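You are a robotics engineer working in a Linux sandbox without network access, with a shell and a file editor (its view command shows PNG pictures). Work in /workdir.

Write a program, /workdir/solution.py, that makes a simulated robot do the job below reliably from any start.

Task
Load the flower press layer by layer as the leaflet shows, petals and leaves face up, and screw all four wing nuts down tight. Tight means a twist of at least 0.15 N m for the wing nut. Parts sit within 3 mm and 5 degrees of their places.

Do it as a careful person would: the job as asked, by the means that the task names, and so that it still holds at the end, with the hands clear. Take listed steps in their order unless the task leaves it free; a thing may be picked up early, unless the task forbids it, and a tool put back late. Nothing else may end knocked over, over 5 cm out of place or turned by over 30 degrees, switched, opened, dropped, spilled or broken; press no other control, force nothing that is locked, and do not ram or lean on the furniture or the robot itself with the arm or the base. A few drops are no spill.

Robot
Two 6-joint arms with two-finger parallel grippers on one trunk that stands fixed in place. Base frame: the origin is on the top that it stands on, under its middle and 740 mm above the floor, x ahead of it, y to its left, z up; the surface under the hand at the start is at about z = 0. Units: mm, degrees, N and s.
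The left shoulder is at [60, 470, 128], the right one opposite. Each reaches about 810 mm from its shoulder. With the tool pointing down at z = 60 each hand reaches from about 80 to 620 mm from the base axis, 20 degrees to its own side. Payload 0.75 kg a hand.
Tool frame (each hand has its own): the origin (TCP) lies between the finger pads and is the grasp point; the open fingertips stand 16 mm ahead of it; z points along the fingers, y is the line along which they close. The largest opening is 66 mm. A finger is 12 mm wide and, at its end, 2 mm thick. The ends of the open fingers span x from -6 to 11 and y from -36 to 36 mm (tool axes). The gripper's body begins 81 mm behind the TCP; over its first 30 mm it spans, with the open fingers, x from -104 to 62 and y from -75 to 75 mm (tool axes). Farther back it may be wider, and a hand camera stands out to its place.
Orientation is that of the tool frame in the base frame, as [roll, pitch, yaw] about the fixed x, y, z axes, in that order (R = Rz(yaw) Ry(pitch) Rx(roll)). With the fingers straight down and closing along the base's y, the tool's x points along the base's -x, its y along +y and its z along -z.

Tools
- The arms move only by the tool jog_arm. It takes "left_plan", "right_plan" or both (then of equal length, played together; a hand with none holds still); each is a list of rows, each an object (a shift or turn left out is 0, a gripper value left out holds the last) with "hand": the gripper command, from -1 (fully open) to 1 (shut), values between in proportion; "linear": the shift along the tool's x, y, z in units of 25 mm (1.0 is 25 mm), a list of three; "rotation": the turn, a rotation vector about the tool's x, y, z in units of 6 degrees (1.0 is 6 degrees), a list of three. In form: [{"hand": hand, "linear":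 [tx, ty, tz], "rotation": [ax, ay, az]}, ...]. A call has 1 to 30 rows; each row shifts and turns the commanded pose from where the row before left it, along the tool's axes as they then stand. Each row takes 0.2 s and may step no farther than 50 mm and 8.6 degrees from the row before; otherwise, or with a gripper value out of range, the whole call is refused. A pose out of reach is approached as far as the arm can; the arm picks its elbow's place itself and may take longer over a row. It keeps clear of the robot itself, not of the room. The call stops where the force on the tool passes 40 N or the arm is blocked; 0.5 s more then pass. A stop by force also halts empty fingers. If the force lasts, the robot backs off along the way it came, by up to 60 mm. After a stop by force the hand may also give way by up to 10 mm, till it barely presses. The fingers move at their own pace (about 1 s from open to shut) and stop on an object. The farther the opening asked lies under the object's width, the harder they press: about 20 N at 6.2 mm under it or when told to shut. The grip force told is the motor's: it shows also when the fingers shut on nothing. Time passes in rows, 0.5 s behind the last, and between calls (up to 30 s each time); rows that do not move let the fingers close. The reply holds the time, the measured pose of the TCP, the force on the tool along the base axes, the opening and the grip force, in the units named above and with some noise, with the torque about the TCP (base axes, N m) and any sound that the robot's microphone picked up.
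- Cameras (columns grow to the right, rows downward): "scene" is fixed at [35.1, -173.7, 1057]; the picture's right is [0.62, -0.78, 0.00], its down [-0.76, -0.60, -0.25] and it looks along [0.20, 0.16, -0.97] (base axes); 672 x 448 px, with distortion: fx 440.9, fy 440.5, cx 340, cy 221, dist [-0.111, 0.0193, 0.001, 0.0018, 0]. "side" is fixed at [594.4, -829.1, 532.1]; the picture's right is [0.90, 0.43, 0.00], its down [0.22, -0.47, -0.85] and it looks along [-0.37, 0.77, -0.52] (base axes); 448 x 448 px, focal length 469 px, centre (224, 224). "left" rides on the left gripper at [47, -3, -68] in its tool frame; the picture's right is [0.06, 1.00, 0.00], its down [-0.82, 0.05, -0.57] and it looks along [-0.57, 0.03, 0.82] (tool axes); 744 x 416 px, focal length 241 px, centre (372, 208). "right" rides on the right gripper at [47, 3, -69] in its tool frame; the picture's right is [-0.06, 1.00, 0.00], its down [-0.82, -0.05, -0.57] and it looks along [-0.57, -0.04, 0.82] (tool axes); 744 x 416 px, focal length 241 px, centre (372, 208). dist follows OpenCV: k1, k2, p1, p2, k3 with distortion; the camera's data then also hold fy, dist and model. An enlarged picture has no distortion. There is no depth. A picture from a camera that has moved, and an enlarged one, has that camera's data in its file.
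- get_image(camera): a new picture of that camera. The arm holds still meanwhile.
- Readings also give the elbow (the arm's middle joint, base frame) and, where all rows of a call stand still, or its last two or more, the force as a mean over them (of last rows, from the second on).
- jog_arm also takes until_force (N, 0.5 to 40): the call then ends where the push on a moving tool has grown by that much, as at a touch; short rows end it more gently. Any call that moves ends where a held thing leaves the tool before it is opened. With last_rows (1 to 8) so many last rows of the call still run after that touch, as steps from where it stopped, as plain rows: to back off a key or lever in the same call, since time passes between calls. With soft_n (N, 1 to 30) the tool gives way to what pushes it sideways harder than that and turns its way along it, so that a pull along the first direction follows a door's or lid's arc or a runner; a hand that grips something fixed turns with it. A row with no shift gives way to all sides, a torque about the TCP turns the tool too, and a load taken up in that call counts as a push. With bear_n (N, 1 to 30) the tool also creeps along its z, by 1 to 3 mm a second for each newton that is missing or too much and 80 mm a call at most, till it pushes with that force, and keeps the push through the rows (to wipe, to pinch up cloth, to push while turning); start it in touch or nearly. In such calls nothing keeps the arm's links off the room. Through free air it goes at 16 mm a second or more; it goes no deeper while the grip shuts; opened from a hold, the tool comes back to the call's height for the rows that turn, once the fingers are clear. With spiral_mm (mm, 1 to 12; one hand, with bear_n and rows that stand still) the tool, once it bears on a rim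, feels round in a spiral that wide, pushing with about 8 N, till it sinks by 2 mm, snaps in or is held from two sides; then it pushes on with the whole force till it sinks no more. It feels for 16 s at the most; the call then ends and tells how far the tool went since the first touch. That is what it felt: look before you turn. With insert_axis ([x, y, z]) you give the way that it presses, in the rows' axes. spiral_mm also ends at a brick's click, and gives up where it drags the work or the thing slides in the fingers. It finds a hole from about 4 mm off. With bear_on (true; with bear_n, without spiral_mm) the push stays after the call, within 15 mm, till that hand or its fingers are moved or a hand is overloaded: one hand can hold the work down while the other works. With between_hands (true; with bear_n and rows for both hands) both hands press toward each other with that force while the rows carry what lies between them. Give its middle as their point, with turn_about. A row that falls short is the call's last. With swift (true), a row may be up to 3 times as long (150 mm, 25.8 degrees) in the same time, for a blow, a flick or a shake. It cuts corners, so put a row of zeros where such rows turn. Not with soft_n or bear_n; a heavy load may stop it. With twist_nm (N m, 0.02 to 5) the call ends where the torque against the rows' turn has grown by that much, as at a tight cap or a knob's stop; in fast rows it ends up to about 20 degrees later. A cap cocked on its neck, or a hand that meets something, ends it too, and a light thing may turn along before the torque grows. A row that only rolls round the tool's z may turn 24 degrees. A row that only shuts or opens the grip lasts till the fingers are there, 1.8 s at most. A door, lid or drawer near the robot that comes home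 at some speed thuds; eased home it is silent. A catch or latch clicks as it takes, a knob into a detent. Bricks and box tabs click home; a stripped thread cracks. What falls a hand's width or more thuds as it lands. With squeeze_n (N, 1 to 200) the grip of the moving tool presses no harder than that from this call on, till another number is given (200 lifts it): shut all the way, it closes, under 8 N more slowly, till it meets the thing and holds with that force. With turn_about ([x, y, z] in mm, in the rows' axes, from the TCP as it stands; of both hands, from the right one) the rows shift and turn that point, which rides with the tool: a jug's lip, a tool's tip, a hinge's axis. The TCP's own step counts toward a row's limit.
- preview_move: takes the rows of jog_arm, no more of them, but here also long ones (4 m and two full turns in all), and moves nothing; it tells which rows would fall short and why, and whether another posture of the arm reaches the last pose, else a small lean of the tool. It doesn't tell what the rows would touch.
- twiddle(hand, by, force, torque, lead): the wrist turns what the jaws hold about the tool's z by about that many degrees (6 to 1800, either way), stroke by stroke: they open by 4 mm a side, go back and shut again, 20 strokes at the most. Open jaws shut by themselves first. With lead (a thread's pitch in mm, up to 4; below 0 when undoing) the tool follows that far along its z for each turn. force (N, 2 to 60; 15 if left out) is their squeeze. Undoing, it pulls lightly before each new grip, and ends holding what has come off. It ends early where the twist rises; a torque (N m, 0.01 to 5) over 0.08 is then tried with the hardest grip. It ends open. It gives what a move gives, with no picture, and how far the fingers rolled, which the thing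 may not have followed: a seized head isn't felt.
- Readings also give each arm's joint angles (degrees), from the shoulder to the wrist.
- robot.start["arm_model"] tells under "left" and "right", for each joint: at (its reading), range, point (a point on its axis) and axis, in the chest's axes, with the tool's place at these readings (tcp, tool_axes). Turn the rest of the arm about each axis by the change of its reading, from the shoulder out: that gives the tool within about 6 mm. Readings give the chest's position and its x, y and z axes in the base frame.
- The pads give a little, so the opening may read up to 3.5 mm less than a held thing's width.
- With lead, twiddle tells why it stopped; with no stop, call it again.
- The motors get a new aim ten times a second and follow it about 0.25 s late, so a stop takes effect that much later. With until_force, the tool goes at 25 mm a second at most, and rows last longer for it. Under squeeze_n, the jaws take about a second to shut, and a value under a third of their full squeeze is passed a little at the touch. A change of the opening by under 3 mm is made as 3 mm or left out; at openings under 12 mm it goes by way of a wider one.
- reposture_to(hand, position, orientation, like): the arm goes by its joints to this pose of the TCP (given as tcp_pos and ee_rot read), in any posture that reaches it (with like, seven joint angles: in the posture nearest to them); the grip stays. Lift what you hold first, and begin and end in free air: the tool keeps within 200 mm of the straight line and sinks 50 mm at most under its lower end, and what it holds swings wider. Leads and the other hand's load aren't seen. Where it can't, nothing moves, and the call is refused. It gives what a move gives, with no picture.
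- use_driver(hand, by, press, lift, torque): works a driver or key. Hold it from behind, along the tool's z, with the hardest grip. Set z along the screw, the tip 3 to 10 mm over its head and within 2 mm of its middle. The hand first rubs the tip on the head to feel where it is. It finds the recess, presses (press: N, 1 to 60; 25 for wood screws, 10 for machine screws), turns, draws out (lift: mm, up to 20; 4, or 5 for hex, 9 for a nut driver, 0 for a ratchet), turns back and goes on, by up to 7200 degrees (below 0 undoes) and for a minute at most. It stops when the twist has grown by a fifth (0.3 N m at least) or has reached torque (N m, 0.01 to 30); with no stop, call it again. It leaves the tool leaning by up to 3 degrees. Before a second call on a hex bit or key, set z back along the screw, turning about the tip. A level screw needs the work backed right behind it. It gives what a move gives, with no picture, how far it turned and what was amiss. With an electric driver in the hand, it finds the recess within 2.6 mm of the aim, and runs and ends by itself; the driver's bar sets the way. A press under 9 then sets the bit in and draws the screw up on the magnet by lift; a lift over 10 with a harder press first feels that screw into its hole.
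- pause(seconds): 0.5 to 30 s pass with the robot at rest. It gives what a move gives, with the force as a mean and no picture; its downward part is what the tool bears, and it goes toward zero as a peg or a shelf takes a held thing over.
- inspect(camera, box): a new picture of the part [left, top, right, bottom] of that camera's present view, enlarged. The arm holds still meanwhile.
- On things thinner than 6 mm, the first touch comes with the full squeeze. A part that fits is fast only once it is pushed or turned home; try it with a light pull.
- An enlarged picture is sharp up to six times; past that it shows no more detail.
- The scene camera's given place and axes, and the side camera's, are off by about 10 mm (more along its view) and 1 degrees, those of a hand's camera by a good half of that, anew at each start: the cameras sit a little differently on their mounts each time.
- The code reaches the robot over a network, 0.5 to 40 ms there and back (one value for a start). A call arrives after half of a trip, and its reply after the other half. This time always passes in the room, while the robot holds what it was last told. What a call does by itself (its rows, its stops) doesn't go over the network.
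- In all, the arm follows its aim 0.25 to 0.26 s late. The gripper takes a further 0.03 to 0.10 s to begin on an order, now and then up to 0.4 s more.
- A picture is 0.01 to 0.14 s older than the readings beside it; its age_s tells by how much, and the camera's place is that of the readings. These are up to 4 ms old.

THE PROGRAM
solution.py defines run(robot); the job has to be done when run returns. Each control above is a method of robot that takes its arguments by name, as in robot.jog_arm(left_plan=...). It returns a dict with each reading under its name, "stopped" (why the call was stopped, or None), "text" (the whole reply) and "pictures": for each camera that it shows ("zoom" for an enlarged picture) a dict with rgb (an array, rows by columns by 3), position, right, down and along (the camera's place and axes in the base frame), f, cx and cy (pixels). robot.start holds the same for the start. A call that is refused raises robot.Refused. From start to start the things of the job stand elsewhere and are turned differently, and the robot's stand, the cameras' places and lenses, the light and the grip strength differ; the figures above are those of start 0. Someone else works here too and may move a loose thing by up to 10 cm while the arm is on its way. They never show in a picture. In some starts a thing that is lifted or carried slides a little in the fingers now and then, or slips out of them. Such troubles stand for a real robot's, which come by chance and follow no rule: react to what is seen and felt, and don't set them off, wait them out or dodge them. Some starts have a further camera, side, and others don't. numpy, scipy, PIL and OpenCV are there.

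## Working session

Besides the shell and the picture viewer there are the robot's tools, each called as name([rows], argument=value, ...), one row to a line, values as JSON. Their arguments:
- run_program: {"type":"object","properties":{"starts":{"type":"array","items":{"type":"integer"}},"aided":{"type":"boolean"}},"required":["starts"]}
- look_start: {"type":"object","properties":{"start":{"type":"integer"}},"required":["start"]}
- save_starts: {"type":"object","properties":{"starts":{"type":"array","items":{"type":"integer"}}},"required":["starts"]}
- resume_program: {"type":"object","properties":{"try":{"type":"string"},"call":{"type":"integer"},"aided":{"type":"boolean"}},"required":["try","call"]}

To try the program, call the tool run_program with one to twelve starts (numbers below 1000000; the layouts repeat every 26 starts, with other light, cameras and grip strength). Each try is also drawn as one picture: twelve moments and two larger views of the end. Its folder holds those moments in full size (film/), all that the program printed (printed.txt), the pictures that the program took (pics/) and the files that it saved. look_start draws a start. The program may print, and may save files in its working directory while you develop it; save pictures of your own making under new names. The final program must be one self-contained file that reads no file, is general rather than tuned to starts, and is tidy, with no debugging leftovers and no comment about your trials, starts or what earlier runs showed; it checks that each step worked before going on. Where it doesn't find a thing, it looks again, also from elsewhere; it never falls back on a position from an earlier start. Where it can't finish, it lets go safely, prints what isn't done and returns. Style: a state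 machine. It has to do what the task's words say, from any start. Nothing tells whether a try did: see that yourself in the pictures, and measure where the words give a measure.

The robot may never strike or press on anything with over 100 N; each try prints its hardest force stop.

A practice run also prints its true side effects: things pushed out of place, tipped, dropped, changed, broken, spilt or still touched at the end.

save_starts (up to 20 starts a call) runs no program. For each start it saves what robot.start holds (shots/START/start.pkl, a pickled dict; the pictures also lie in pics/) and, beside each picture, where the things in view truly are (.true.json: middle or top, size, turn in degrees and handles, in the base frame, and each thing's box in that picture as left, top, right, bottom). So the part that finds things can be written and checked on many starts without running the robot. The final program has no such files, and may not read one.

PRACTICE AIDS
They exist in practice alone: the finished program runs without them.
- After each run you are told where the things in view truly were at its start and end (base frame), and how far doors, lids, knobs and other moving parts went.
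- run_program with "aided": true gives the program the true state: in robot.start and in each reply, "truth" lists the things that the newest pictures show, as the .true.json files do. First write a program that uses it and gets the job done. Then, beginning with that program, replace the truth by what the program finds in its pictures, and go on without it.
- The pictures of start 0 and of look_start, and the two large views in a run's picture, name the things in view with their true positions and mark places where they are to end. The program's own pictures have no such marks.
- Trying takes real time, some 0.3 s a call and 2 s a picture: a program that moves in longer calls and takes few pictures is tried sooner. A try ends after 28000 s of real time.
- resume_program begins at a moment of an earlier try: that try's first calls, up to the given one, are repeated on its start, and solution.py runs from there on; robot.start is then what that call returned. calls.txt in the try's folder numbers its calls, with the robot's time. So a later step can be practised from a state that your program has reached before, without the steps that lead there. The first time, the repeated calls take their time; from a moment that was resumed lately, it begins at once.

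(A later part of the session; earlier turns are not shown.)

```bash
cd /workdir; cat src/h_job.py | sed -n 420,865p
```

```text
    def start_nut(self):
        """Sets an upright nut on a stud and turns it till the thread has taken it."""
        arm, press = self.arm, self.press
        part, number = self.next_part(), press.free_stud
        self.pick(part, self.choose_grip(part))
        for _ in range(3):
            foot, tool = self.hold_over(number, -130)
            self.go_down(shift(z=-10) @ tool, 3)
            self.roll(160, 12)
            place = foot @ shift(z=STUD_TOP - 2)
            fit = self.spot_nut(number)
            if fit.score > SURE and apart(fit.pose, place) < 2.5 and fit.pose[2, 3] < place[2, 3] + 2:
                break
            stopped = arm.send(arm.line(shift(z=30) @ arm.goal, 6))
            if stopped or not arm.holds:
                break
        else:
            raise Trouble("the nut does not take the thread")
        press.add(number, place)
        self.parts.remove(part)
        self.let_go(place)
        return State.RUN_DOWN

    def run_down(self):
        """Spins a nut down, in half turns, till it is close over its collar."""
        arm = self.arm
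        self.reach_nut(self.press.loose[0], 8)
        for stroke in range(9):
            if stroke:
                self.roll(-20, 22)
            arm.grip(0, squeeze_n=200)
            stopped = arm.gap > 15.5 or self.roll(160, 18 if stroke < 6 else 9, twist_nm=0.1)
            arm.grip(NUT.opening)
            if stopped:
                break
        self.press.loose.pop(0)
        arm.rise(125)
        return State.CHOOSE

    def tighten(self):
        """Gives a nut one slow stroke. The nuts take turns, crosswise, till none gives any more."""
        arm, press = self.arm, self.press
        number = next(iter(press.nuts))
        self.reach_nut(number, 4.5)
        arm.grip(0, squeeze_n=200)
        if not 9 < arm.gap < 15.5:
            raise Trouble("the fingers are not on the nut")
        first = arm.joints[5]
        while arm.aim[5] < 160 and arm.torque[2] < TIGHT:
            self.roll(arm.aim[5] + (2 if arm.torque[2] > 0.2 else 5), 5)
        tight = arm.torque[2] >= TIGHT
        self.tight = self.tight | {number} if tight and arm.joints[5] - first < SLIP + 20 else set()
        if tight:
            press.nuts[number] = press.nuts.pop(number)
        self.roll(arm.joints[5] - 2, 5)
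        arm.grip(NUT.opening)
        arm.rise(125)
        return State.CHOOSE

    def recover(self):
        """Puts back what the hand holds, and has everything looked for anew."""
        if self.setbacks > 8:
            return State.FINISH
        if self.arm.load and not self.arm.holds:
            self.lost_at = self.arm.carried[:2, 3]
        self.press_found, self.press_searched = False, False
        self.stud_checked = self.press.wanted in LEAFLET
        self.surveyed.discard(self.arm)
        self.empty_hand()
        return State.CHOOSE

    def finish(self):
        press = self.press
        missing = [f"the {kind.name} is not laid" for kind in LEAFLET[len(press.layers):]]
        missing += [f"{4 - len(done)} {what}" for done, what in (
            (press.collars, "collars are not on"), (self.tight, "wing nuts are not tight")) if len(done) < 4]
        print("Not done: " + "; ".join(missing) if missing else "The press is loaded and screwed down.")
        self.empty_hand()
        self.mind()
        self.arm.travel(PARKING[self.arm.side])
        return State.DONE

    # -- Looking ------------------------------------------------------------

    def use(self, arm):
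        """Only one arm is over the work at a time."""
        if arm is not self.arm:
            self.arm.travel(PARKING[self.arm.side])
            self.arm = arm

    def mind(self, but=None, press=None):
        """Has the hand keep clear of the press and of all parts but one."""
        things = self.parts + [press or self.press] * (self.press.pose is not None)
        self.room.furnish([thing for thing in things if thing is not but])

    def lookouts(self, side):
        """The places to look at, first where a part was lost; they shift after each trouble."""
        places = [self.lost_at] * (self.lost_at is not None and side == self.arm.side) + LOOKOUTS[side]
        return places + carry(turn(2, 137 * self.setbacks), [50 * (self.setbacks > 1), 0, 0])[:2]

    def overlook(self, place):
        """A picture of the table around a place."""
        arm = self.arm
        arm.opening = OPEN
        options = [(abs(lean - 4) + abs(yaw) / 4 + (400 - distance) / 5, (yaw, lean, distance))
                   for yaw in range(-90, 91, 15) for lean in range(-20, 41, 6) for distance in (400, 350)]

        def effort(view):
            tool = arm.viewpoint(np.r_[place, 0], *view)
            return 2 * arm.effort(tool) + self.room.intrusion(carry(tool, HAND_POINTS), 30)

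        arm.travel(arm.viewpoint(np.r_[place, 0], *easiest(options, effort, 300)))
        return arm.shoot(box=FREE_FIELD)

    def hunt_press(self, shot):
        """The likeliest poses of the press in a picture, with its ends the way round that they were."""
        before = 0 if self.press.pose is None else yaw_of(self.press.pose)
        return [guess @ turn(2, 180 * (abs(wrap(yaw_of(guess) - before)) > 90))
                for guess in hunt(shot, PLANK, self.press.top - 7, 7, True, 3)]

    def find_sheets(self, shot, found):
        self.mat[self.arm] = colour_of_mat(shot)
        rests = [(RACK_TOP, 2, 0.7)] + [(0, 2, 0.7), (RACK_TOP / 2, 8, 10)] * (self.setbacks > 0)
        for z, play, tilt in rests:
            for guess in hunt(shot, SHEET, z + 3, 2.5, False, 12):
                if all(apart(guess, thing.pose) > 25 for thing in found + [self.press]):
                    fit = Fit(shot, CARD.shape, guess @ shift(z=z), 4, 4, (4, play, tilt, 4))
                    kind = fit.score > 0.75 and kind_of_sheet(fit, self.mat[self.arm])
                    if kind and shot.shows(carry(fit.view, kind.shape.corners)).mean() > 0.7:
                        found.append(Part(kind, fit.pose))

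    def is_wanted(self, fit):
        """Whether a sheet is the next layer. Once the blotters are in, a grey one is the pad however light it shows."""
        kind = kind_of_sheet(fit, self.mat[self.arm])
        return kind is self.press.wanted or (kind is UPTURNED and self.press.wanted is PAD)

    def find_board(self, shot, found):
        if BOARD not in self.press.layers + [part.kind for part in found]:
            for guess in hunt(shot, PLANK, 8, 5, True, 3):
                if apart(guess, self.press.pose) > 60:
                    fit = fit_wood(shot, BOARD.shape, guess, [1], False)
                    if fit.score > 0.72:
                        found.append(Part(BOARD, levelled(fit.pose)))
                        return

    def find_small_parts(self, shot, found):
        for kind, point in specks(shot, [self.press] + [part for part in found if part.kind is BOARD]):
            if all(apart(point, part.pose) > 20 for part in found):
                fit = fit_small_part(self.arm.shoot_at(NUT.shape, shift(*point), 15), kind, point)
                if fit.score > min(0.5, self.sure):
                    found.append(Part(kind, fit.pose))

    def spot(self, shape, pose, slack, doubt, slack_yaw, rolls=(0,)):
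        """Fits a thing near where it should be, in an enlarged picture."""
        arm = self.arm
        shot = arm.shoot_at(shape, pose, 8 + slack)
        if arm.load:
            shot.cover(arm.load.shape, arm.carried, 2)
        return best_fit((Fit(shot, shape, pose @ turn(2, roll), slack * share, slack_yaw * share, doubt)
                         for roll in rolls for share in (1, 0.4, 0)), 0.85 if len(rolls) > 1 else 0.8)

    def sight(self, slack):
        """Measures anew where the press stands."""
        fit = self.spot(self.press.shape, self.press.pose, slack, (3, 2, 0.7, 3), slack / 2)
        if fit.score < 0.5:
            raise Trouble("the press is not where it was")
        self.press.pose = levelled(fit.pose, STUD_TOP)

    def spot_stud(self, number):
        """The pose of a stud's foot, from its tip near the place that the whole press has given."""
        press, foot = self.press, self.press.stud(number)
        floor = press.top + COLLAR.height * (number in press.collars)
        tip = Shape([stud((0, 0), floor - 3)], [(circle(2.05, 16), STUD_TOP)], [prism(circle(20), 0, floor)])
        fit = self.spot(tip, foot, 2, (1.5, 0.1, 0.1, 0.1), 0)
        return levelled(fit.pose, STUD_TOP) if fit.score > 0.5 and apart(fit.pose, foot) < 1.5 else foot

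    def spot_nut(self, number):
        """Fits the nut on a stud, however it is turned. Till it is run down, it may sit aslant."""
        press, foot = self.press, self.press.stud(number)
        down = number in press.nuts and number not in press.loose
        heights = np.linspace(press.top + COLLAR.height + 0.5, STUD_TOP - 2, 3)[::1 if down else -1]
        shot = self.arm.shoot_at(NUT.shape, foot @ shift(z=heights[1]), 10)
        return best_fit((Fit(shot, NUT.shape, foot @ level(0, 0, z, yaw), 3, 10, (2, 1, 0.5 if down else 5, 10))
                         for z in heights for yaw in range(0, 180, 20)), 0.85)

    def count_part(self):
        """Counts the collar or nut that goes on next if it is seen on its stud, and tells whether it is."""
        press, number = self.press, self.press.free_stud
        if press.wanted is COLLAR:
            place = press.stud(number) @ shift(z=press.top)
            fit, enough = self.spot(COLLAR.shape, place, 3, (2, 2, 0.5, 0.1), 0), SURE
        else:
            place = press.stud(number) @ shift(z=STUD_TOP - 2)
            fit, enough = self.spot_nut(number), 0.73
        if fit.score < enough or apart(fit.pose, place) > 3 or abs(fit.pose[2, 3] - place[2, 3]) > 4:
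            return False
        press.add(number, levelled(fit.pose))
        return True

    def check_load(self):
        """Measures how the load sits in the fingers; returns how far it has shifted there."""
        arm, shape = self.arm, self.arm.load.shape
        shot = arm.shoot_at(shape, arm.carried, 14)
        pivot = arm.tool @ shift(4, 0, FINGERTIP - 4)
        round_one = arm.load.kind is COLLAR
        fits = (Fit(shot, shape, pivot @ shift(x=slide) @ turn(1, pitch) @ inverse(pivot) @ arm.carried,
                    3, 0 if round_one else 3, (2, 2, 3, 0.1 if round_one else 3))
                for slide in (0, -6, 6) for pitch in (0, -8, 8, -16, 16, -26, 26))
        fit = next(fits)
        if fit.score < 0.8:
            fit = max(fit, best_fit(fits), key=lambda other: other.score + 0.15 * (other is fit))
        if fit.score < 0.5 or not arm.holds:
            raise Trouble(f"the {arm.load.kind.name} is not in the fingers as it should be")
        shifted = np.linalg.norm(carry(fit.pose, shape.corners) - carry(arm.carried, shape.corners), axis=1).max()
        arm.hold = inverse(arm.tool) @ fit.pose
        return shifted

    # -- Handling -----------------------------------------------------------

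    def next_part(self):
        """The part to take next: one that was lost, else an upright one, and the nearest to the press."""
        parts = [part for part in self.parts if part.kind is self.press.wanted]
        if not parts:
            raise Trouble(f"no {self.press.wanted.name} is to be seen")
        if self.lost_at is not None:
            return min(parts, key=lambda part: apart(part.pose, self.lost_at))
        return min(parts, key=lambda part: (sum(apart(tool, part.pose) < 30 for tool in self.attempts),
                                            part.lies, apart(part.pose, self.press.pose)))

    def seat(self, grip):
        """The press's pose, turned end for end if the arm lays a layer in this grip better so."""
        return easiest([(0, self.press.pose @ turn(2, flip)) for flip in (0, 180)], lambda seat: max(
            self.arm.effort(seat @ shift(z=z) @ grip, floor=STUD_TOP + 20)
            for z in (self.press.top + 2, STUD_TOP + 8)), 150)

    def choose_grip(self, part, press=None, limit=None):
        """The best grip on a part: the left hand's on a sheet, the right hand's on the rest."""
        arm = self.left if part.kind in SHEETS else self.right
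        self.mind(part, press)
        floor = 0 if part.on_table else max(Room.CLUTTER, part.floor + 3)

        def effort(grip):
            tool = part.frame @ grip
            failed = sum(apart(tool, other) < 20 and abs(tool - other)[:3, :3].max() < 0.15 for other in self.attempts)
            return arm.effort(tool, part.opening, floor) + 30 * failed

        return easiest(part.grips, effort, limit or 80 + 30 * self.setbacks,
                       lambda grip: arm.permits(part.frame @ grip))

    def can_grip(self, part, press=None):
        try:
            return self.choose_grip(part, press, 55) is not None
        except Trouble:
            return False

    def hemmed_in(self):
        """The parts from which the loaded press would keep the hand."""
        loaded = Press(LEAFLET, self.press.pose)
        return [part for part in self.parts if part.on_table and distance(part, [loaded.pose]) < 60
                and not self.can_grip(part, self.press if part.kind in SHEETS else loaded)]

    def go_down(self, tool, pace=9, exact=False):
        stopped = (self.arm.creep if exact else self.arm.lower)(tool, pace)
        if stopped:
            raise Trouble(stopped)

    def pick(self, part, grip):
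        """Homes in on a part by sight, grips it and lifts it a little. The tool's pose
        is kept among the attempts till the part has been delivered."""
        arm, kind = self.arm, part.kind
        self.attempts.append(part.frame @ grip)
        hover = np.ptp(carry(part.pose, part.shape.corners)[:, 2]) - carry(grip, [4, 0, FINGERTIP])[2] + 11
        tilt, yaw = (4 if tilt_of(part.pose) > 2 else 1), (0 if kind is COLLAR and not part.lies else 1)
        arm.opening = part.opening
        arm.travel(arm.over(shift(z=hover) @ part.frame @ grip, 42))
        for attempt in range(5):
            slack = 3 if attempt else 10
            doubt = (slack / 2.5 + 1, 2, tilt, 0.1 + 4 * yaw)
            fit = self.spot(part.shape, part.pose, slack, doubt, 0.7 * slack * yaw, ROLLS[:1 + 2 * part.lies])
            if fit.score < self.sure:
                raise Trouble(f"the {kind.name} is not where it was")
            part.pose = fit.pose
            miss = carry(inverse(arm.tool), (shift(z=hover) @ part.frame @ grip)[:3, 3])
            if attempt and abs(miss[1]) < 1.2 and np.linalg.norm(miss) < 3:
                break
            arm.settle(shift(z=hover) @ part.frame @ grip, 0.8)
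        self.attempts[-1] = part.frame @ grip
        self.go_down(self.attempts[-1], 7, exact=True)
        arm.ease()
        arm.grip(0, squeeze_n=6 if part.lies else kind.squeeze)
        arm.load, arm.hold, arm.width = part, inverse(arm.tool) @ part.pose, arm.gap
        if not arm.holds:
            raise Trouble(f"the fingers missed the {kind.name}")
        arm.rise(arm.tool[2, 3] + 14, 8)
        if kind in SHEETS:
            arm.stand_off(130)
        if not part.turns_in(grip):
            self.check_load()
        self.lost_at = None

    def let_go(self, pose):
        """Opens the fingers on a part that should come to rest in a pose."""
        arm, part = self.arm, self.arm.load
        arm.grip(min(part.opening, arm.gap + 14))
        part.pose, arm.load = pose, None
        self.attempts.pop()

    def set_aside(self, part, path):
        """Takes a part to a roomy spot off the press's path. A lying one is stood up there
        if the grip allows it; if not, it is laid so that the next grip will."""
        arm, kind = self.arm, part.kind
        grip = self.choose_grip(part)
        swing, then = 0, grip if kind is BOARD else upright_grip(kind, 0, 0)
        if part.lies and not part.droop and np.allclose(grip, tipping_grip(kind)):
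            swing = 70
        elif part.lies:
            swing, then = 0 if part.turns_in(grip) else part.droop, tipping_grip(kind)
        load = np.vstack([carry(inverse(part.frame @ grip) @ part.pose, part.shape.corners), finger_points(0)])
        put = grounded(turn(1, -swing) @ grip, load)
        frame = easiest(self.free_spots(part, path),
                        lambda frame: sum(arm.effort(frame @ way, part.opening) for way in (put, then)))
        self.pick(part, grip)
        arm.travel(shift(z=30) @ frame @ put)
        if not part.turns_in(grip):
            self.check_load()
        tool = grounded(frame @ put, np.vstack([carry(arm.hold, part.shape.corners), finger_points(arm.gap)]))
        arm.settle(shift(z=15) @ tool, 2)
        self.go_down(tool, 6, exact=True)
        self.let_go(arm.carried)
        arm.play(arm.line(arm.goal @ shift(z=-25), 15))
        arm.opening = OPEN
        arm.play(arm.line(arm.goal @ shift(z=-35), 15))
        if kind is not BOARD:
            point = carry(part.pose, part.shape.corners).mean(0) * [1, 1, 0]
            shot = arm.shoot_at(NUT.shape, shift(*point), 35)
            near = [speck for seen, speck in specks(shot, []) if seen is kind and apart(speck, point) < 35]
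            fit = best_fit((fit_small_part(shot, kind, place) for place in [point] + near), 0.75)
            if fit.score < self.sure:
                raise Trouble(f"the {kind.name} has not stayed where it was put")
            part.pose = fit.pose

    def free_spots(self, part, path):
        """Places on the table for a part, each with a bias against the far ones."""
        room = 115 if part.kind is BOARD else 50
        others = [other for other in self.parts if other is not part]
        for reach, heading in itertools.product(range(260, 441, 30), range(-30, 80, 6)):
            spot = (shift(*SHOULDERS["right"][:2]) @ turn(2, heading) @ shift(reach))[:3, 3]
            if (self.room.at(self.room.space, spot) > room and all(apart(spot, pose) > room + 100 for pose in path)
                    and all(apart(spot, other.pose) > room + (85 if other.kind is BOARD else 10) for other in others)):
                yield from ((apart(spot, part.pose) / 40, shift(*spot) @ turn(2, yaw)) for yaw in range(0, 360, 20))

    def hold_over(self, number, wrist):
        """Brings the collar or nut in the hand just over a stud's tip, by sight, with the wrist
        near an angle. Returns the poses of the stud's foot and of the tool."""
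        arm, press = self.arm, self.press

        def over(foot, yaw, height):
            if tilt_of(pointing_down(0) @ arm.hold) > 12:
                raise Trouble(f"the {arm.load.kind.name} hangs aslant in the fingers")
            return foot @ level(0, 0, STUD_TOP + height, yaw) @ inverse(arm.hold)

        def effort(yaw):
            low = over(press.stud(number), yaw, -10)
            cost = arm.effort(low, arm.load.opening, STUD_TOP + 1)
            return cost if np.isinf(cost) else cost + abs(arm.need(low)[5] - wrist) / 8

        yaw = easiest([(0, yaw) for yaw in range(0, 360, 10)], effort)
        arm.travel(over(press.stud(number), yaw, 50))
        self.check_load()
        self.sight(10)
        arm.settle(over(press.stud(number), yaw, 32), 1)
        self.sight(2)
        foot = self.spot_stud(number)
        self.check_load()
        arm.settle(over(foot, yaw, 6), 0.45)
        return foot, over(foot, yaw, 6)

    def empty_hand(self):
        """Puts a load back where it was taken, opens the fingers and rises."""
        arm = self.arm
        if arm.holds:
            origin = self.attempts[-1]
            arm.travel(shift(z=25) @ origin)
            arm.settle(shift(z=15) @ origin, 2)
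            arm.lower(shift(z=1) @ origin, 5)
        arm.grip(arm.load.opening if arm.load else max(arm.opening, NUT.opening))
        arm.load = None
        arm.rise(140)

    def line_up(self, goal, grip):
        """Brings the layer in the hand to a pose, by sight."""
        arm = self.arm
        for attempt in range(5):
            self.check_load()
            if tilt_of(grip @ arm.hold) > 9:
                raise Trouble(f"the {arm.load.kind.name} hangs aslant in the fingers")
            corners = carry(inverse(goal) @ arm.carried, at_height(STUDS, 0))
            if attempt and np.linalg.norm(corners[:, :2] - STUDS, axis=1).max() < 0.9:
                return
            arm.settle(goal @ inverse(arm.hold), 0.5)

    def thread(self, goal):
        """Lowers the load past the studs' tips; tells whether it went freely."""
        arm = self.arm
        stopped = arm.lower(goal @ inverse(arm.hold), 4)
        return self.check_load() < 3.5 and not stopped and arm.carried[2, 3] < goal[2, 3] + 4

    # -- Screwing -----------------------------------------------------------

    def reach_nut(self, number, height):
        """Brings the open fingers round a nut on its stud, their tips at a height over its collar."""
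        arm, press = self.arm, self.press

        def around(above):
            nut = press.pose @ press.nuts[number]
            nut[2, 3] = press.pose[2, 3] + press.top + COLLAR.height
            return min((nut @ body_grip(flip, height + above) for flip in (0, 180)),
                       key=lambda tool: abs(70 + arm.body.joints(tool)[5]))

        arm.opening = NUT.opening
        arm.travel(around(50))
        self.sight(10)
        for attempt in range(4):
            fit = self.spot_nut(number)
            if fit.score < SURE or apart(fit.pose, press.stud(number)) > 4:
                if number in press.loose:
                    press.remove(number)
                raise Trouble("the nut is not to be seen on its stud")
            press.nuts[number] = inverse(press.pose) @ levelled(fit.pose)
            if attempt and apart(arm.tool, around(0)) < 1:
                break
            if abs(arm.joints[5] - arm.need(around(25))[5]) > 15:
                self.roll(arm.need(around(25))[5], 22)
            arm.settle(around(25), 0.6)
        self.go_down(around(0), 6, exact=True)

    def roll(self, angle, step, **options):
        """Turns the wrist alone to an angle, by so many degrees a row. Returns why it stopped short, or None."""
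        arm = self.arm
        way = angle - arm.aim[5]
        return arm.send(arm.aim + np.outer(np.linspace(0, way, 2 + int(abs(way) / step))[1:], WRIST_ROLL), **options)


def run(robot):
    Job(robot).run()
```

```bash
cd /workdir; cat src/b_things.py src/c_shot.py
```

```text
# ---------------------------------------------------------------------------
# The parts of the press, each with its origin under its middle, and the hand
# ---------------------------------------------------------------------------
STUDS = rectangle(62, 28)[[0, 2, 1, 3]]
STUD_TOP = 73.3
BASE_TOP = 22.2
RACK_TOP = 16.0
PLANK = rectangle(75, 41)
SHEET = np.array([(73, -11), (73, 11), (54, 30), (-54, 30),
                  (-73, 11), (-73, -11), (-54, -30), (54, -30)], float)
WING = np.array([(6.3, 2.8), (11.2, 4.5), (16, 11.3), (16.35, 16.2), (14, 19), (9.2, 18), (5.1, 8.9)])
OPEN = 66.0
FINGERTIP = 16.0


def ring(radius, height, bevel=0.35, place=np.eye(4)):
    return Solid((circle(radius - bevel), 0), (circle(radius), bevel),
                 (circle(radius), height - bevel), (circle(radius - bevel), height), place=place)


def stud(place, bottom):
    return Solid((circle(3, 16), bottom), (circle(3, 16), STUD_TOP - 1.7), (circle(2.05, 16), STUD_TOP),
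                 place=shift(*place))


def board_solids(bottom):
    knob = Solid((circle(8), 19.5), (circle(13), 24.5), (circle(13), 34.5), (circle(8.5), 38.5), place=shift(z=bottom))
    return [prism(PLANK, bottom, bottom + 12.7), knob]


def sheet(thickness):
    return Shape([prism(SHEET, 0, thickness)], [(SHEET, thickness)])


class Kind(NamedTuple):
    """A kind of part: its height, how wide the hand opens for it and how hard it squeezes."""
    name: str
    shape: Shape
    height: float
    opening: float
    squeeze: float


CARD = Kind("card", sheet(3), 3, OPEN, 5)
PINK = Kind("pink blotter", sheet(2), 2, OPEN, 5)
GREEN = Kind("green blotter", sheet(2), 2, OPEN, 5)
WHITE = Kind("white blotter", sheet(2), 2, OPEN, 5)
UPTURNED = Kind("upturned blotter", sheet(2), 2, OPEN, 5)
PAD = Kind("pad", sheet(5), 5, OPEN, 5)
BOARD = Kind("top board", Shape(board_solids(0), [(PLANK, 12.7)]), 12.5, 50, 200)
COLLAR = Kind("collar", Shape([ring(9, 9)], [(circle(8.95), 8.7), (circle(4.5), 9)]), 9, 38, 12)
WINGS = [prism(WING, -1.45, 1.45, turn(2, side) @ turn(0, 90)) for side in (0, 180)]
NUT = Kind("wing nut", Shape([ring(7.05, 9.1)] + WINGS, [(circle(6.75), 9.1), (circle(3.9), 9.1)]), 19, 42, 12)
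SHEETS = (CARD, PINK, GREEN, WHITE, UPTURNED, PAD)
LEAFLET = (CARD, PINK, CARD, GREEN, CARD, WHITE, CARD, PAD, BOARD)
ORDER = LEAFLET + 4 * (COLLAR,) + 4 * (NUT,)
BASE = Shape([prism(PLANK, 0, 8.7), prism(PLANK, 8.7, BASE_TOP)] + [stud(place, BASE_TOP) for place in STUDS],
             [(PLANK, BASE_TOP)])

RADIUS = {COLLAR: 9, NUT: 7.05}
DROOP = 29.5  # degrees by which a lying nut may have tipped onto both wings
ROLLS = (0, 20, -20)  # and by which it may have rolled onto one


def lying(kind, x, droop, roll):
    """The pose of a collar or wing nut that lies on the table along the x axis."""
    tipped = shift(9.1) @ turn(1, droop) @ shift(-9.1)
    return shift(x) @ tipped @ shift(z=RADIUS[kind]) @ turn(2, 90) @ turn(0, 90) @ turn(2, roll)


class Part:
    """A loose part, and where it was last seen."""

    def __init__(self, kind, pose):
        self.kind, self.pose = kind, pose

    @property
    def shape(self):
        return self.kind.shape

    @property
    def lies(self):
        return tilt_of(self.pose) > 45

    @property
    def on_table(self):
        return self.pose[2, 3] < (RACK_TOP - 3 if self.kind in SHEETS else BASE_TOP)

    @property
    def floor(self):
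        """The height of what the part rests on: the table, the rack or the press."""
        return 0 if self.on_table else carry(self.pose, self.shape.corners)[:, 2].min()

    @property
    def droop(self):
        return DROOP if tilt_of(self.pose) > 90 + DROOP / 2 else 0

    @property
    def opening(self):
        return 45 if self.lies and self.kind is NUT else self.kind.opening

    @property
    def frame(self):
        """The frame that grips refer to: level, unless the part rests aslant."""
        if self.lies:
            return level(*self.pose[:2, 3], self.floor, bearing(self.pose[:2, 2]))
        return self.pose if self.kind not in RADIUS and tilt_of(self.pose) > 3 else levelled(self.pose)

    @property
    def grips(self):
        """The ways to grip the part, each with a bias against it. The last resort is to grip it askew."""
        kind, leans = self.kind, (-28, -21, -14, -7, 0, 14, 28)
        if kind not in RADIUS:
            biases = {-12: 0, 0: 24} if kind is UPTURNED else {0: 0, -12: 24, 12: 24}
            return [(bias, turn(2, flip) @ layer_grip(kind, lean))
                    for flip in (0, 180) for lean, bias in biases.items()]
        if self.droop:
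            grips = [(abs(lean + 14) / 4, side_grip(kind, yaw, lean if yaw == 0 else -lean))
                     for yaw in (0, 180) for lean in range(-28, 1, 7)]
        elif self.lies:
            by_ends = 60 if kind is NUT else 37
            grips = [(abs(lean) / 4 + (by_ends if yaw % 180 else 15), side_grip(kind, yaw, lean))
                     for yaw in range(0, 360, 90) for lean in leans] + [(0, tipping_grip(kind))]
        else:
            grips = [(lean and 12 + abs(lean) / 3, upright_grip(kind, yaw, lean))
                     for yaw in range(0, 360, 15 if kind is COLLAR else 180) for lean in range(30, -31, -10)]
        return grips + [(62 + abs(lean) / 7, shift(-4.5 * (not self.lies)) @ side_grip(kind, yaw, lean))
                        for yaw in range(10, 360, 15) for lean in leans]

    def turns_in(self, grip):
        """Whether a grip is askew, so that the closing fingers turn the part in some way."""
        return (self.lies or self.kind is NUT) and abs(wrap(bearing(grip[:2, 1]), 90)) > 3


class Press:
    """The base and what is on it. Collars and nuts are kept by the number of their stud;
    loose nuts have been started but not yet run down."""

    def __init__(self, layers=(), pose=None):
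        self.pose = pose
        self.layers, self.collars, self.nuts, self.loose = list(layers), set(), {}, []

    @property
    def wanted(self):
        """The kind of part that goes on next, if there is one."""
        return ORDER[self.progress] if self.progress < len(ORDER) else None

    @property
    def free_stud(self):
        """The number of the stud that the next collar or nut goes on."""
        return min(set(range(4)) - set(self.collars if self.wanted is COLLAR else self.nuts))

    @property
    def progress(self):
        return len(self.layers) + len(self.collars) + len(self.nuts)

    @property
    def top(self):
        return BASE_TOP + sum(kind.height - 0.15 for kind in self.layers)

    def stud(self, number):
        return self.pose @ shift(*STUDS[number])

    def add(self, number, pose):
        """The wanted collar or nut is on a stud."""
        if self.wanted is COLLAR:
            self.collars.add(number)
        else:
            self.nuts[number] = inverse(self.pose) @ pose
            self.loose.append(number)

    def remove(self, number):
        """A loose nut has come off."""
        del self.nuts[number]
        self.loose.remove(number)

    @property
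    def shape(self):
        if not self.layers:
            return BASE
        if BOARD not in self.layers:
            return Shape(BASE.solids, [(PLANK, BASE_TOP)], [prism(SHEET * [1.01, 1.03], BASE_TOP, self.top)])
        under = self.top - BOARD.height
        screens = [prism(SHEET, BASE_TOP, under)]
        screens += [ring(10, 9, place=shift(*STUDS[k], self.top)) for k in self.collars]
        screens += [ring(17, 26, place=shift(*STUDS[k], self.top + COLLAR.height)) for k in self.nuts]
        return Shape(BASE.solids[:2] + [stud(place, self.top) for place in STUDS] + board_solids(under),
                     [(PLANK, self.top)], screens)


def fingers(gap, with_roots=False):
    """The fingers in the tool's frame."""
    def section(back, front, inner, outer, side):
        return np.array([(x, side * (gap / 2 + y)) for x in (back, front) for y in (inner, outer)])

    solids = [Solid((section(-1.0, 8.8, 0, 1.8, side), FINGERTIP), (section(-17.7, 15.1, 4.3, 29.5, side), -30))
              for side in (1, -1)]
    if with_roots:
        solids += [prism(section(-30, 20, 6, 120, side), -58, -27) for side in (1, -1)]
    return Shape(solids)


def lattice(pitch, *sections):
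    """Points that fill a body given by its sections (z, x from and to, y from and to)."""
    def spaced(first, last):
        return np.linspace(first, last, 2 + int(np.max(np.abs(np.subtract(last, first))) // pitch))

    return np.array([(x, y, z) for first, last in zip(sections, sections[1:]) for z, *box in spaced(first, last)
                     for x in spaced(*box[:2]) for y in spaced(*box[2:])])


FINGER_POINTS = np.vstack([lattice(4.5, (16, -1, 9, 0, 2), (-5, -10, 12, 2, 15)),
                           lattice(9, (-5, -10, 12, 2, 15), (-30, -22, 18, 4, 30))])
HAND_POINTS = np.vstack([lattice(18, (-32, -22, 22, -62, 62), (-70, -22, 22, -62, 62)),
                         lattice(18, (-75, -30, 30, -75, 75), (-105, -30, 30, -75, 75)),
                         lattice(18, (-68, 35, 64, -15, 15), (-98, 35, 64, -15, 15)),
                         lattice(18, (-88, -122, -112, -24, 24), (-115, -137, -50, -24, 24),
                                 (-150, -100, -45, -24, 24)),
                         lattice(30, (-110, -40, 40, -40, 40), (-250, -40, 40, -40, 40))])


def finger_points(gap):
    return np.vstack([(FINGER_POINTS + [0, gap / 2, 0]) * [1, side, 1] for side in (1, -1)])


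def pinch(height, yaw, lean, depth):
    """A grip whose fingertips reach a depth past a point above a part's origin."""
    return shift(z=height) @ pointing_down(yaw, lean) @ shift(-4, 0, depth - FINGERTIP)


def layer_grip(kind, lean=0):
    """Sheets are taken by their long edges, the board by its knob."""
    return pinch(27, 90, lean - 12, 7) if kind is BOARD else pinch(kind.height / 2, 0, lean - 22, 3.5)


def side_grip(kind, yaw, lean):
    """A grip on a lying collar or nut, with the fingertips just clear of the table.
    Across its axis, a nut is taken by its wing tips."""
    along = 14 if kind is NUT and yaw % 180 == 0 else 4.5
    grip = shift(along, 0, RADIUS[kind]) @ pointing_down(yaw, lean) @ shift(-4 - lean / 14, 0, -10)
    lowest = carry(grip, finger_points(0))[:, 2].min()
    return grip @ shift(z=(lowest - 0.8) / np.cos(lean * DEG))


def body_grip(yaw, height, lean=0):
    """A grip on the body of an upright nut, with its wings between the fingers."""
    return shift(z=height + max(lean / 8, -lean / 24)) @ pointing_down(yaw, lean) @ shift(-1.5, 0, -FINGERTIP)


def upright_grip(kind, yaw, lean):
    return pinch(4.5, yaw, lean, 3) if kind is COLLAR else body_grip(yaw, 1.5, lean)


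def grounded(tool, load):
    """A tool pose, raised or lowered till the lowest of some points (tool frame) is just over the table."""
    return shift(z=0.5 - carry(tool, load)[:, 2].min()) @ tool


def tipping_grip(kind):
    """The grip from which the wrist can tip a lying part upright."""
    return side_grip(kind, 0, -28)


# ---------------------------------------------------------------------------
# Fitting a shape to the edges in a picture
# ---------------------------------------------------------------------------
class Shot:
    """A picture of a hand camera, with the joint readings at which it was taken."""

    def __init__(self, picture, joints, camera):
        self.rgb = np.asarray(picture["rgb"])
        self.focal = picture["f"]
        self.middle = np.array([picture["cx"], picture["cy"]]) - 0.5
        self.joints, self.camera = joints, camera
        self.colours = np.log(cv2.GaussianBlur(self.rgb.astype(np.float32), (0, 0), 0.8) + 12)
        self.clear = np.zeros(self.rgb.shape[:2], np.uint8)
        self.clear[3:-3, 3:-3] = 1

    def pixels(self, points):
        """Where points, given in the camera's frame, show."""
        return points[:, :2] / np.maximum(points[:, 2:], 1) * self.focal + self.middle

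    def point(self, pixel, z):
        """The point at a height that shows at a pixel."""
        ray = self.camera[:3, :3] @ np.r_[(pixel - self.middle) / self.focal, 1]
        return self.camera[:3, 3] + ray * (z - self.camera[2, 3]) / min(ray[2], -0.3)

    def silhouette(self, shape, pose, margin=0):
        mask = np.zeros_like(self.clear)
        view = inverse(self.camera) @ pose
        for solid in shape.solids:
            hull = cv2.convexHull(np.rint(self.pixels(carry(view, solid.corners))).astype(np.int32))
            cv2.fillConvexPoly(mask, hull, 1)
            if margin:
                cv2.polylines(mask, [hull], True, 1, 2 * int(margin) + 1)
        return mask

    def cover(self, shape, pose, margin):
        """Leaves out what a thing in the foreground hides."""
        self.clear &= 1 - self.silhouette(shape, pose, 2 + margin * self.focal / 100)

    def sample(self, pixels, image=None):
        return cv2.remap(self.colours if image is None else image, pixels.astype(np.float32), None,
                         cv2.INTER_LINEAR, borderMode=cv2.BORDER_REPLICATE)

    def top_view(self, corner, size, cell, z):
        """The colours on a level grid, and which of its cells are in plain view."""
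        cells = np.indices(size).reshape(2, -1).T
        points = carry(inverse(self.camera), at_height(corner + cells * cell, z))
        return self.sample(self.pixels(points).reshape(*size, 2)), self.shows(points).reshape(size)

    def shows(self, points):
        """Tells which points, given in the camera's frame, are in plain view."""
        size = self.clear.shape
        pixels = np.rint(np.clip(self.pixels(points), 0, (size[1] - 1, size[0] - 1))).astype(int)
        return (points[:, 2] > 10) & (self.clear[pixels[:, 1], pixels[:, 0]] > 0)


class Edges:
    """Points along the visible edges of a shape in a given view (its pose in
    the camera's frame), and how strong an edge the picture has across each."""

    def __init__(self, shot, shape, view, reach, warm):
        self.shot = shot
        eye = inverse(view)[:3, 3]
        loops = [solid.corners[cv2.convexHull(shot.pixels(carry(view, solid.corners)).astype(np.float32),
                                              returnPoints=False)[:, 0]] for solid in shape.solids]
        outer = sum(map(len, loops))
        loops += [rim for rim in shape.rims if eye[2] > rim[0, 2]]
        first, last = np.vstack(loops), np.vstack([np.roll(loop, -1, axis=0) for loop in loops])
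        spans = shot.pixels(carry(view, last)) - shot.pixels(carry(view, first))
        lengths = np.linalg.norm(spans, axis=1) + 1e-9
        ends = np.cumsum(np.minimum(lengths, 2000))
        along = np.arange(1, ends[-1], max(4, ends[-1] / 700))
        piece = np.searchsorted(ends, along)
        part = (ends[piece] - along) / np.minimum(lengths, 2000)[piece]
        points = last[piece] + (first - last)[piece] * part[:, None]
        seen = shot.shows(carry(view, points))
        seen[seen] = ~shape.hides(eye, points[seen], -0.25)
        if warm:
            seen &= piece < outer
        self.points, self.loops = points[seen], np.repeat(np.arange(len(loops)), list(map(len, loops)))[piece[seen]]
        tangents = (spans / lengths[:, None])[piece[seen]]
        self.normals = np.c_[tangents[:, 1], -tangents[:, 0]]
        self.start = shot.pixels(carry(view, self.points))
        if len(self.points) < 12:
            return
        self.step = max(0.5, reach / 40)
        self.offsets = np.arange(-reach, reach + 1e-6, self.step)
        across = self.start[:, None] + self.normals[:, None] * self.offsets[:, None]
        colours = sum(shot.sample(across + tangents[:, None] * k) for k in (-1.5, 0, 1.5)) / 3
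        slope = np.gradient(colours, axis=1) / min(self.step, 1.5)
        strength = np.maximum(slope[..., 1] - slope[..., 0], 0) * 2 if warm else np.linalg.norm(slope, axis=2)
        self.strength = strength / (strength + 0.06)
        before, here, after = strength[:, :-2], strength[:, 1:-1], strength[:, 2:]
        self.peaks = np.where((here >= before) & (here > after) & (here > 0.012), self.strength[:, 1:-1], 0)
        self.places = self.offsets[1:-1] + self.step / 2 * np.clip(
            (before - after) / np.minimum(before - 2 * here + after, -1e-9), -1, 1)

    def slopes(self, view):
        """How far each point moves across its edge for a twist of the shape."""
        points = carry(view, self.points)
        depth = points[:, 2:]
        pull = np.c_[self.normals / depth, -(self.normals * points[:, :2]).sum(1, keepdims=True) / depth ** 2]
        pull = self.shot.focal * pull @ view[:3, :3]
        return np.c_[pull, np.cross(self.points, pull)]

    def misses(self, view, doubt):
        """The way from each point to the likeliest edge, and that edge's strength."""
        moved = ((self.shot.pixels(carry(view, self.points)) - self.start) * self.normals).sum(1)
        ways = self.places - moved[:, None]
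        likely = self.peaks * np.exp(-0.5 * (ways / doubt) ** 2)
        best = np.arange(len(ways)), likely.argmax(1)
        return ways[best], np.where(likely[best] > 1e-6, self.peaks[best], 0)

    def search(self, view, twists, blur):
        """The twist, out of many, that lays the points on the strongest edges."""
        size = 2 * int(blur / self.step) + 1
        strength = cv2.blur(cv2.dilate(self.peaks, np.ones((1, size))), (size, 1))
        index = np.rint((twists @ self.slopes(view).T - self.offsets[1]) / self.step).astype(int)
        return twists[strength[np.arange(len(strength)), np.clip(index, 0, strength.shape[1] - 1)].mean(1).argmax()]


class Fit:
    """A shape's pose in a picture. The guess may be off by a slack (mm) along
    the table and by a slack_yaw about the vertical; beyond that, its doubt
    (mm along and across the table, degrees of tilt and of yaw) holds it. The
    score is the share of the edges found, in the direction where it is least."""

    def __init__(self, shot, shape, guess, slack=3.0, slack_yaw=3.0, doubt=(3, 1, 0.5, 3), warm=False):
        self.shot, self.score, self.count = shot, 0.0, 0
        self.view = self.guess = inverse(shot.camera) @ guess
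        scale = shot.focal / max(self.view[2, 3], 30)
        size = np.linalg.norm(shape.corners[:, :2], axis=1).max()
        to_own = np.kron(np.eye(2), guess[:3, :3].T)
        spread = np.array(doubt)[[0, 0, 1, 2, 2, 3]] * [1, 1, 1, DEG, DEG, DEG]
        self.prior = to_own @ np.diag(spread ** -2.0) @ to_own.T
        if slack:
            swing = slack_yaw * DEG * size
            edges = Edges(shot, shape, self.view, (1.4 * slack + swing + 1) * scale, warm)
            if len(edges.points) < 12:
                return
            pitch = max(slack / 8, 0.7 / scale)
            steps = np.arange(-slack, slack + pitch / 2, pitch)
            yaws = np.linspace(-slack_yaw, slack_yaw, 2 * min(int(swing / pitch), 6) + 1) if swing > pitch else [0]
            twists = np.array(list(itertools.product(steps, steps, [0], [0], [0], np.multiply(yaws, DEG)))) @ to_own.T
            self.view = self.guess = self.view @ from_twist(edges.search(self.view, twists, 0.6 * pitch * scale))
            self.refine(shape, max(3, (pitch + 0.4 * doubt[1] + 0.5 * spread[3] * size) * scale), warm)
        for width in (max(3, 0.7 * scale), 2):
            self.refine(shape, width, False)

    def refine(self, shape, width, warm):
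        edges = Edges(self.shot, shape, self.view, 2.5 * width + 1, warm)
        self.score, self.count = 0.0, len(edges.points)
        if self.count < 12:
            return
        for doubt in np.geomspace(width, max(1, width / 4), 6):
            ways, strength = edges.misses(self.view, doubt)
            slopes = edges.slopes(self.view)
            weights = strength / (1 + (ways / doubt) ** 2) ** 2 / (3 * doubt ** 2)
            self.information = slopes.T @ (slopes * weights[:, None])
            pull = slopes.T @ (weights * ways) + self.prior @ to_twist(inverse(self.view) @ self.guess)
            self.view = self.view @ from_twist(np.linalg.solve(self.information + self.prior, pull))
        ways, strength = edges.misses(self.view, 1.5)
        near = max(1.2, 0.25 * self.shot.focal / self.view[2, 3])
        self.hits = (abs(ways) < near) & (strength > 0.25)
        weights = (edges.normals @ circle(1, 16)[:8].T) ** 2
        self.score, self.edges = (self.hits @ weights / (weights.sum(0) + 1)).min(), edges

    def share(self, loops):
        """The share of the edges found on some of the shape's solids."""
        return self.hits[np.isin(self.edges.loops, loops)].sum() / (np.isin(self.edges.loops, loops).sum() + 1)

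    @property
    def pose(self):
        return self.shot.camera @ self.view
```

```bash
cd /workdir; cat runs/081_start316/printed.txt; cat dev/o2.py; ls runs/081_start316; sed -n 1125,1250p runs/081_start316/calls.txt | cut -c1-220
```

```text
MOVE_PRESS: stopped in row 5 (right hand): the held thing left the tool; the commanded pose is now the measured one
LAY_LAYER: no card is to be seen
LAY_LAYER: the top board is not in the fingers as it should be
FETCH_PART: the wing nut has not stayed where it was put
RUN_DOWN: the nut is not to be seen on its stud
START_NUT: stopped in row 9 (right hand): the held thing left the tool; the commanded pose is now the measured one
CHECK_STUD: the press is not where it was
START_NUT: the wing nut is not in the fingers as it should be
FIND_PRESS: the press is not to be seen
CHECK_STUD: the press is not where it was
RUN_DOWN: the nut is not to be seen on its stud
FIND_PRESS: the press is not to be seen
CHECK_STUD: the press is not where it was
Not done: 4 wing nuts are not tight
import json,glob,os,sys
np.set_printoptions(precision=2,suppress=True,linewidth=200)
def pic(run,n):
    f=f'/workdir/runs/{run}/pics/{n:03d}_zoom'; j=json.load(open(f+'.json')); j['rgb']=cv2.imread(f+'.png')[...,::-1].copy()
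    return Shot(j,None,camera_of(j))
run,x,y,yaw=sys.argv[1],*map(float,sys.argv[2:5])
names=sorted(int(os.path.basename(f).split('_')[0]) for f in glob.glob(f'/workdir/runs/{run}/pics/*_zoom.png'))
lefts=sorted(int(os.path.basename(f).split('_')[0]) for f in glob.glob(f'/workdir/runs/{run}/pics/*_left.png'))
pairs=[n for n in names if n+1 in names and n-6 in lefts]
print(pairs)
pose=None
for n in pairs:
    s=pic(run,n+1); s.clear[330:]=0
    best=None
    for k in range(1,9):
        p=Press(LEAFLET[:k])
        if pose is None:
            c=[fit_wood(s,p.shape,level(x+dx,y+dy,0,yaw),range(2,6),True) for dx in(-15,0,15) for dy in (-15,0,15)]
            pose=max(c,key=lambda f:f.score).pose
        f=Fit(s,p.shape,pose,4,2,(5,5,2,3)); f=Fit(s,p.shape,f.pose,0,0,(5,5,2,3))
        g=Fit(s,LEAFLET[k-1].shape,f.pose@shift(z=Press(LEAFLET[:k-1]).top),4,2,(2,.4,.5,2))
        if best is None or g.score+f.score>best[0]: best=(g.score+f.score,k,f,g)
    _,k,f,g=best
    o=to_twist(inverse(f.pose)@g.pose)
    print(n,k,'%.2f %.2f'%(f.score,g.score),o[:3],(o[3:]/DEG),'r=%.2f'%np.hypot(*o[:2]))
calls.txt
film
film.png
pics
printed.txt
solution.py
1125 1690.9 s jog_arm
1126 1693.2 s jog_arm
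1127 1693.2 s inspect
1128 1693.3 s inspect
1129 1693.3 s inspect
1130 1695.7 s jog_arm
1131 1698.0 s jog_arm
1132 1700.3 s jog_arm
1133 1702.7 s jog_arm
1134 1704.6 s jog_arm
1135 1710.1 s jog_arm
1136 1710.1 s inspect
1137 1711.5 s jog_arm
1138 1713.0 s jog_arm
1139 1716.9 s jog_arm
1140 1721.2 s jog_arm
1141 1721.3 s inspect
1142 1721.3 s inspect
1143 1722.7 s jog_arm
1144 1726.9 s jog_arm
1145 1726.9 s inspect
1146 1727.0 s inspect
1147 1729.7 s jog_arm
1148 1729.7 s inspect
1149 1729.8 s inspect
1150 1730.9 s inspect
1151 1736.5 s jog_arm
1152 1736.5 s inspect
1153 1739.1 s jog_arm
1154 1739.1 s inspect
1155 1741.5 s jog_arm
1156 1741.5 s inspect
1157 1744.7 s jog_arm
1158 1744.7 s inspect
1159 1744.8 s inspect
1160 1748.3 s jog_arm
1161 1748.3 s inspect
1162 1750.7 s jog_arm
1163 1750.7 s inspect
1164 1754.4 s jog_arm
1165 1754.4 s inspect
1166 1757.8 s jog_arm
1167 1757.8 s inspect
1168 1761.2 s jog_arm
1169 1761.2 s inspect
1170 1761.3 s inspect
1171 1765.2 s jog_arm
1172 1765.2 s inspect
1173 1765.2 s inspect
1174 1765.4 s inspect
1175 1770.8 s jog_arm
1176 1770.8 s inspect
1177 1773.1 s jog_arm
1178 1775.5 s jog_arm
1179 1775.5 s inspect
1180 1777.2 s jog_arm
1181 1778.0 s jog_arm
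1182 1778.7 s jog_arm
1183 1779.4 s jog_arm
1184 1781.1 s jog_arm
1185 1782.6 s jog_arm
1186 1782.6 s inspect
1187 1784.0 s jog_arm
1188 1789.2 s jog_arm
1189 1790.7 s jog_arm
1190 1790.7 s inspect
1191 1793.1 s jog_arm
1192 1795.4 s jog_arm
1193 1797.7 s jog_arm
1194 1799.5 s jog_arm
1195 1800.2 s jog_arm
1196 1800.9 s jog_arm
1197 1802.2 s jog_arm
1198 1803.6 s jog_arm
1199 1805.1 s jog_arm
1200 1805.1 s inspect
1201 1806.5 s jog_arm
1202 1811.8 s jog_arm
1203 1811.8 s inspect
1204 1814.2 s jog_arm
1205 1816.5 s jog_arm
1206 1818.9 s jog_arm
1207 1821.2 s jog_arm
1208 1823.5 s jog_arm
1209 1823.5 s inspect
1210 1825.5 s jog_arm
1211 1826.2 s jog_arm
1212 1826.9 s jog_arm
1213 1827.7 s jog_arm
1214 1830.0 s jog_arm
1215 1831.5 s jog_arm
1216 1831.5 s inspect
1217 1832.9 s jog_arm
1218 1837.6 s jog_arm
1219 1842.8 s jog_arm
1220 1842.8 s inspect
1221 1842.8 s inspect
1222 1845.2 s jog_arm
1223 1847.5 s jog_arm
1224 1849.8 s jog_arm
1225 1849.8 s inspect
1226 1849.9 s inspect
1227 1849.9 s inspect
1228 1852.3 s jog_arm
1229 1854.6 s jog_arm
1230 1857.0 s jog_arm
1231 1862.6 s jog_arm
1232 1862.6 s inspect
1233 1864.8 s jog_arm
1234 1866.1 s jog_arm
1235 1868.8 s jog_arm
1236 1870.1 s jog_arm
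1237 1870.9 s reposture_to
1238 1876.4 s jog_arm
1239 1876.4 s inspect
1240 1876.5 s inspect
1241 1876.8 s inspect
1242 1877.1 s inspect
1243 1880.5 s jog_arm
1244 1880.5 s inspect
1245 1880.5 s inspect
1246 1880.8 s inspect
1247 1881.1 s inspect
1248 1883.0 s jog_arm
1249 1883.0 s inspect
1250 1883.1 s inspect
```

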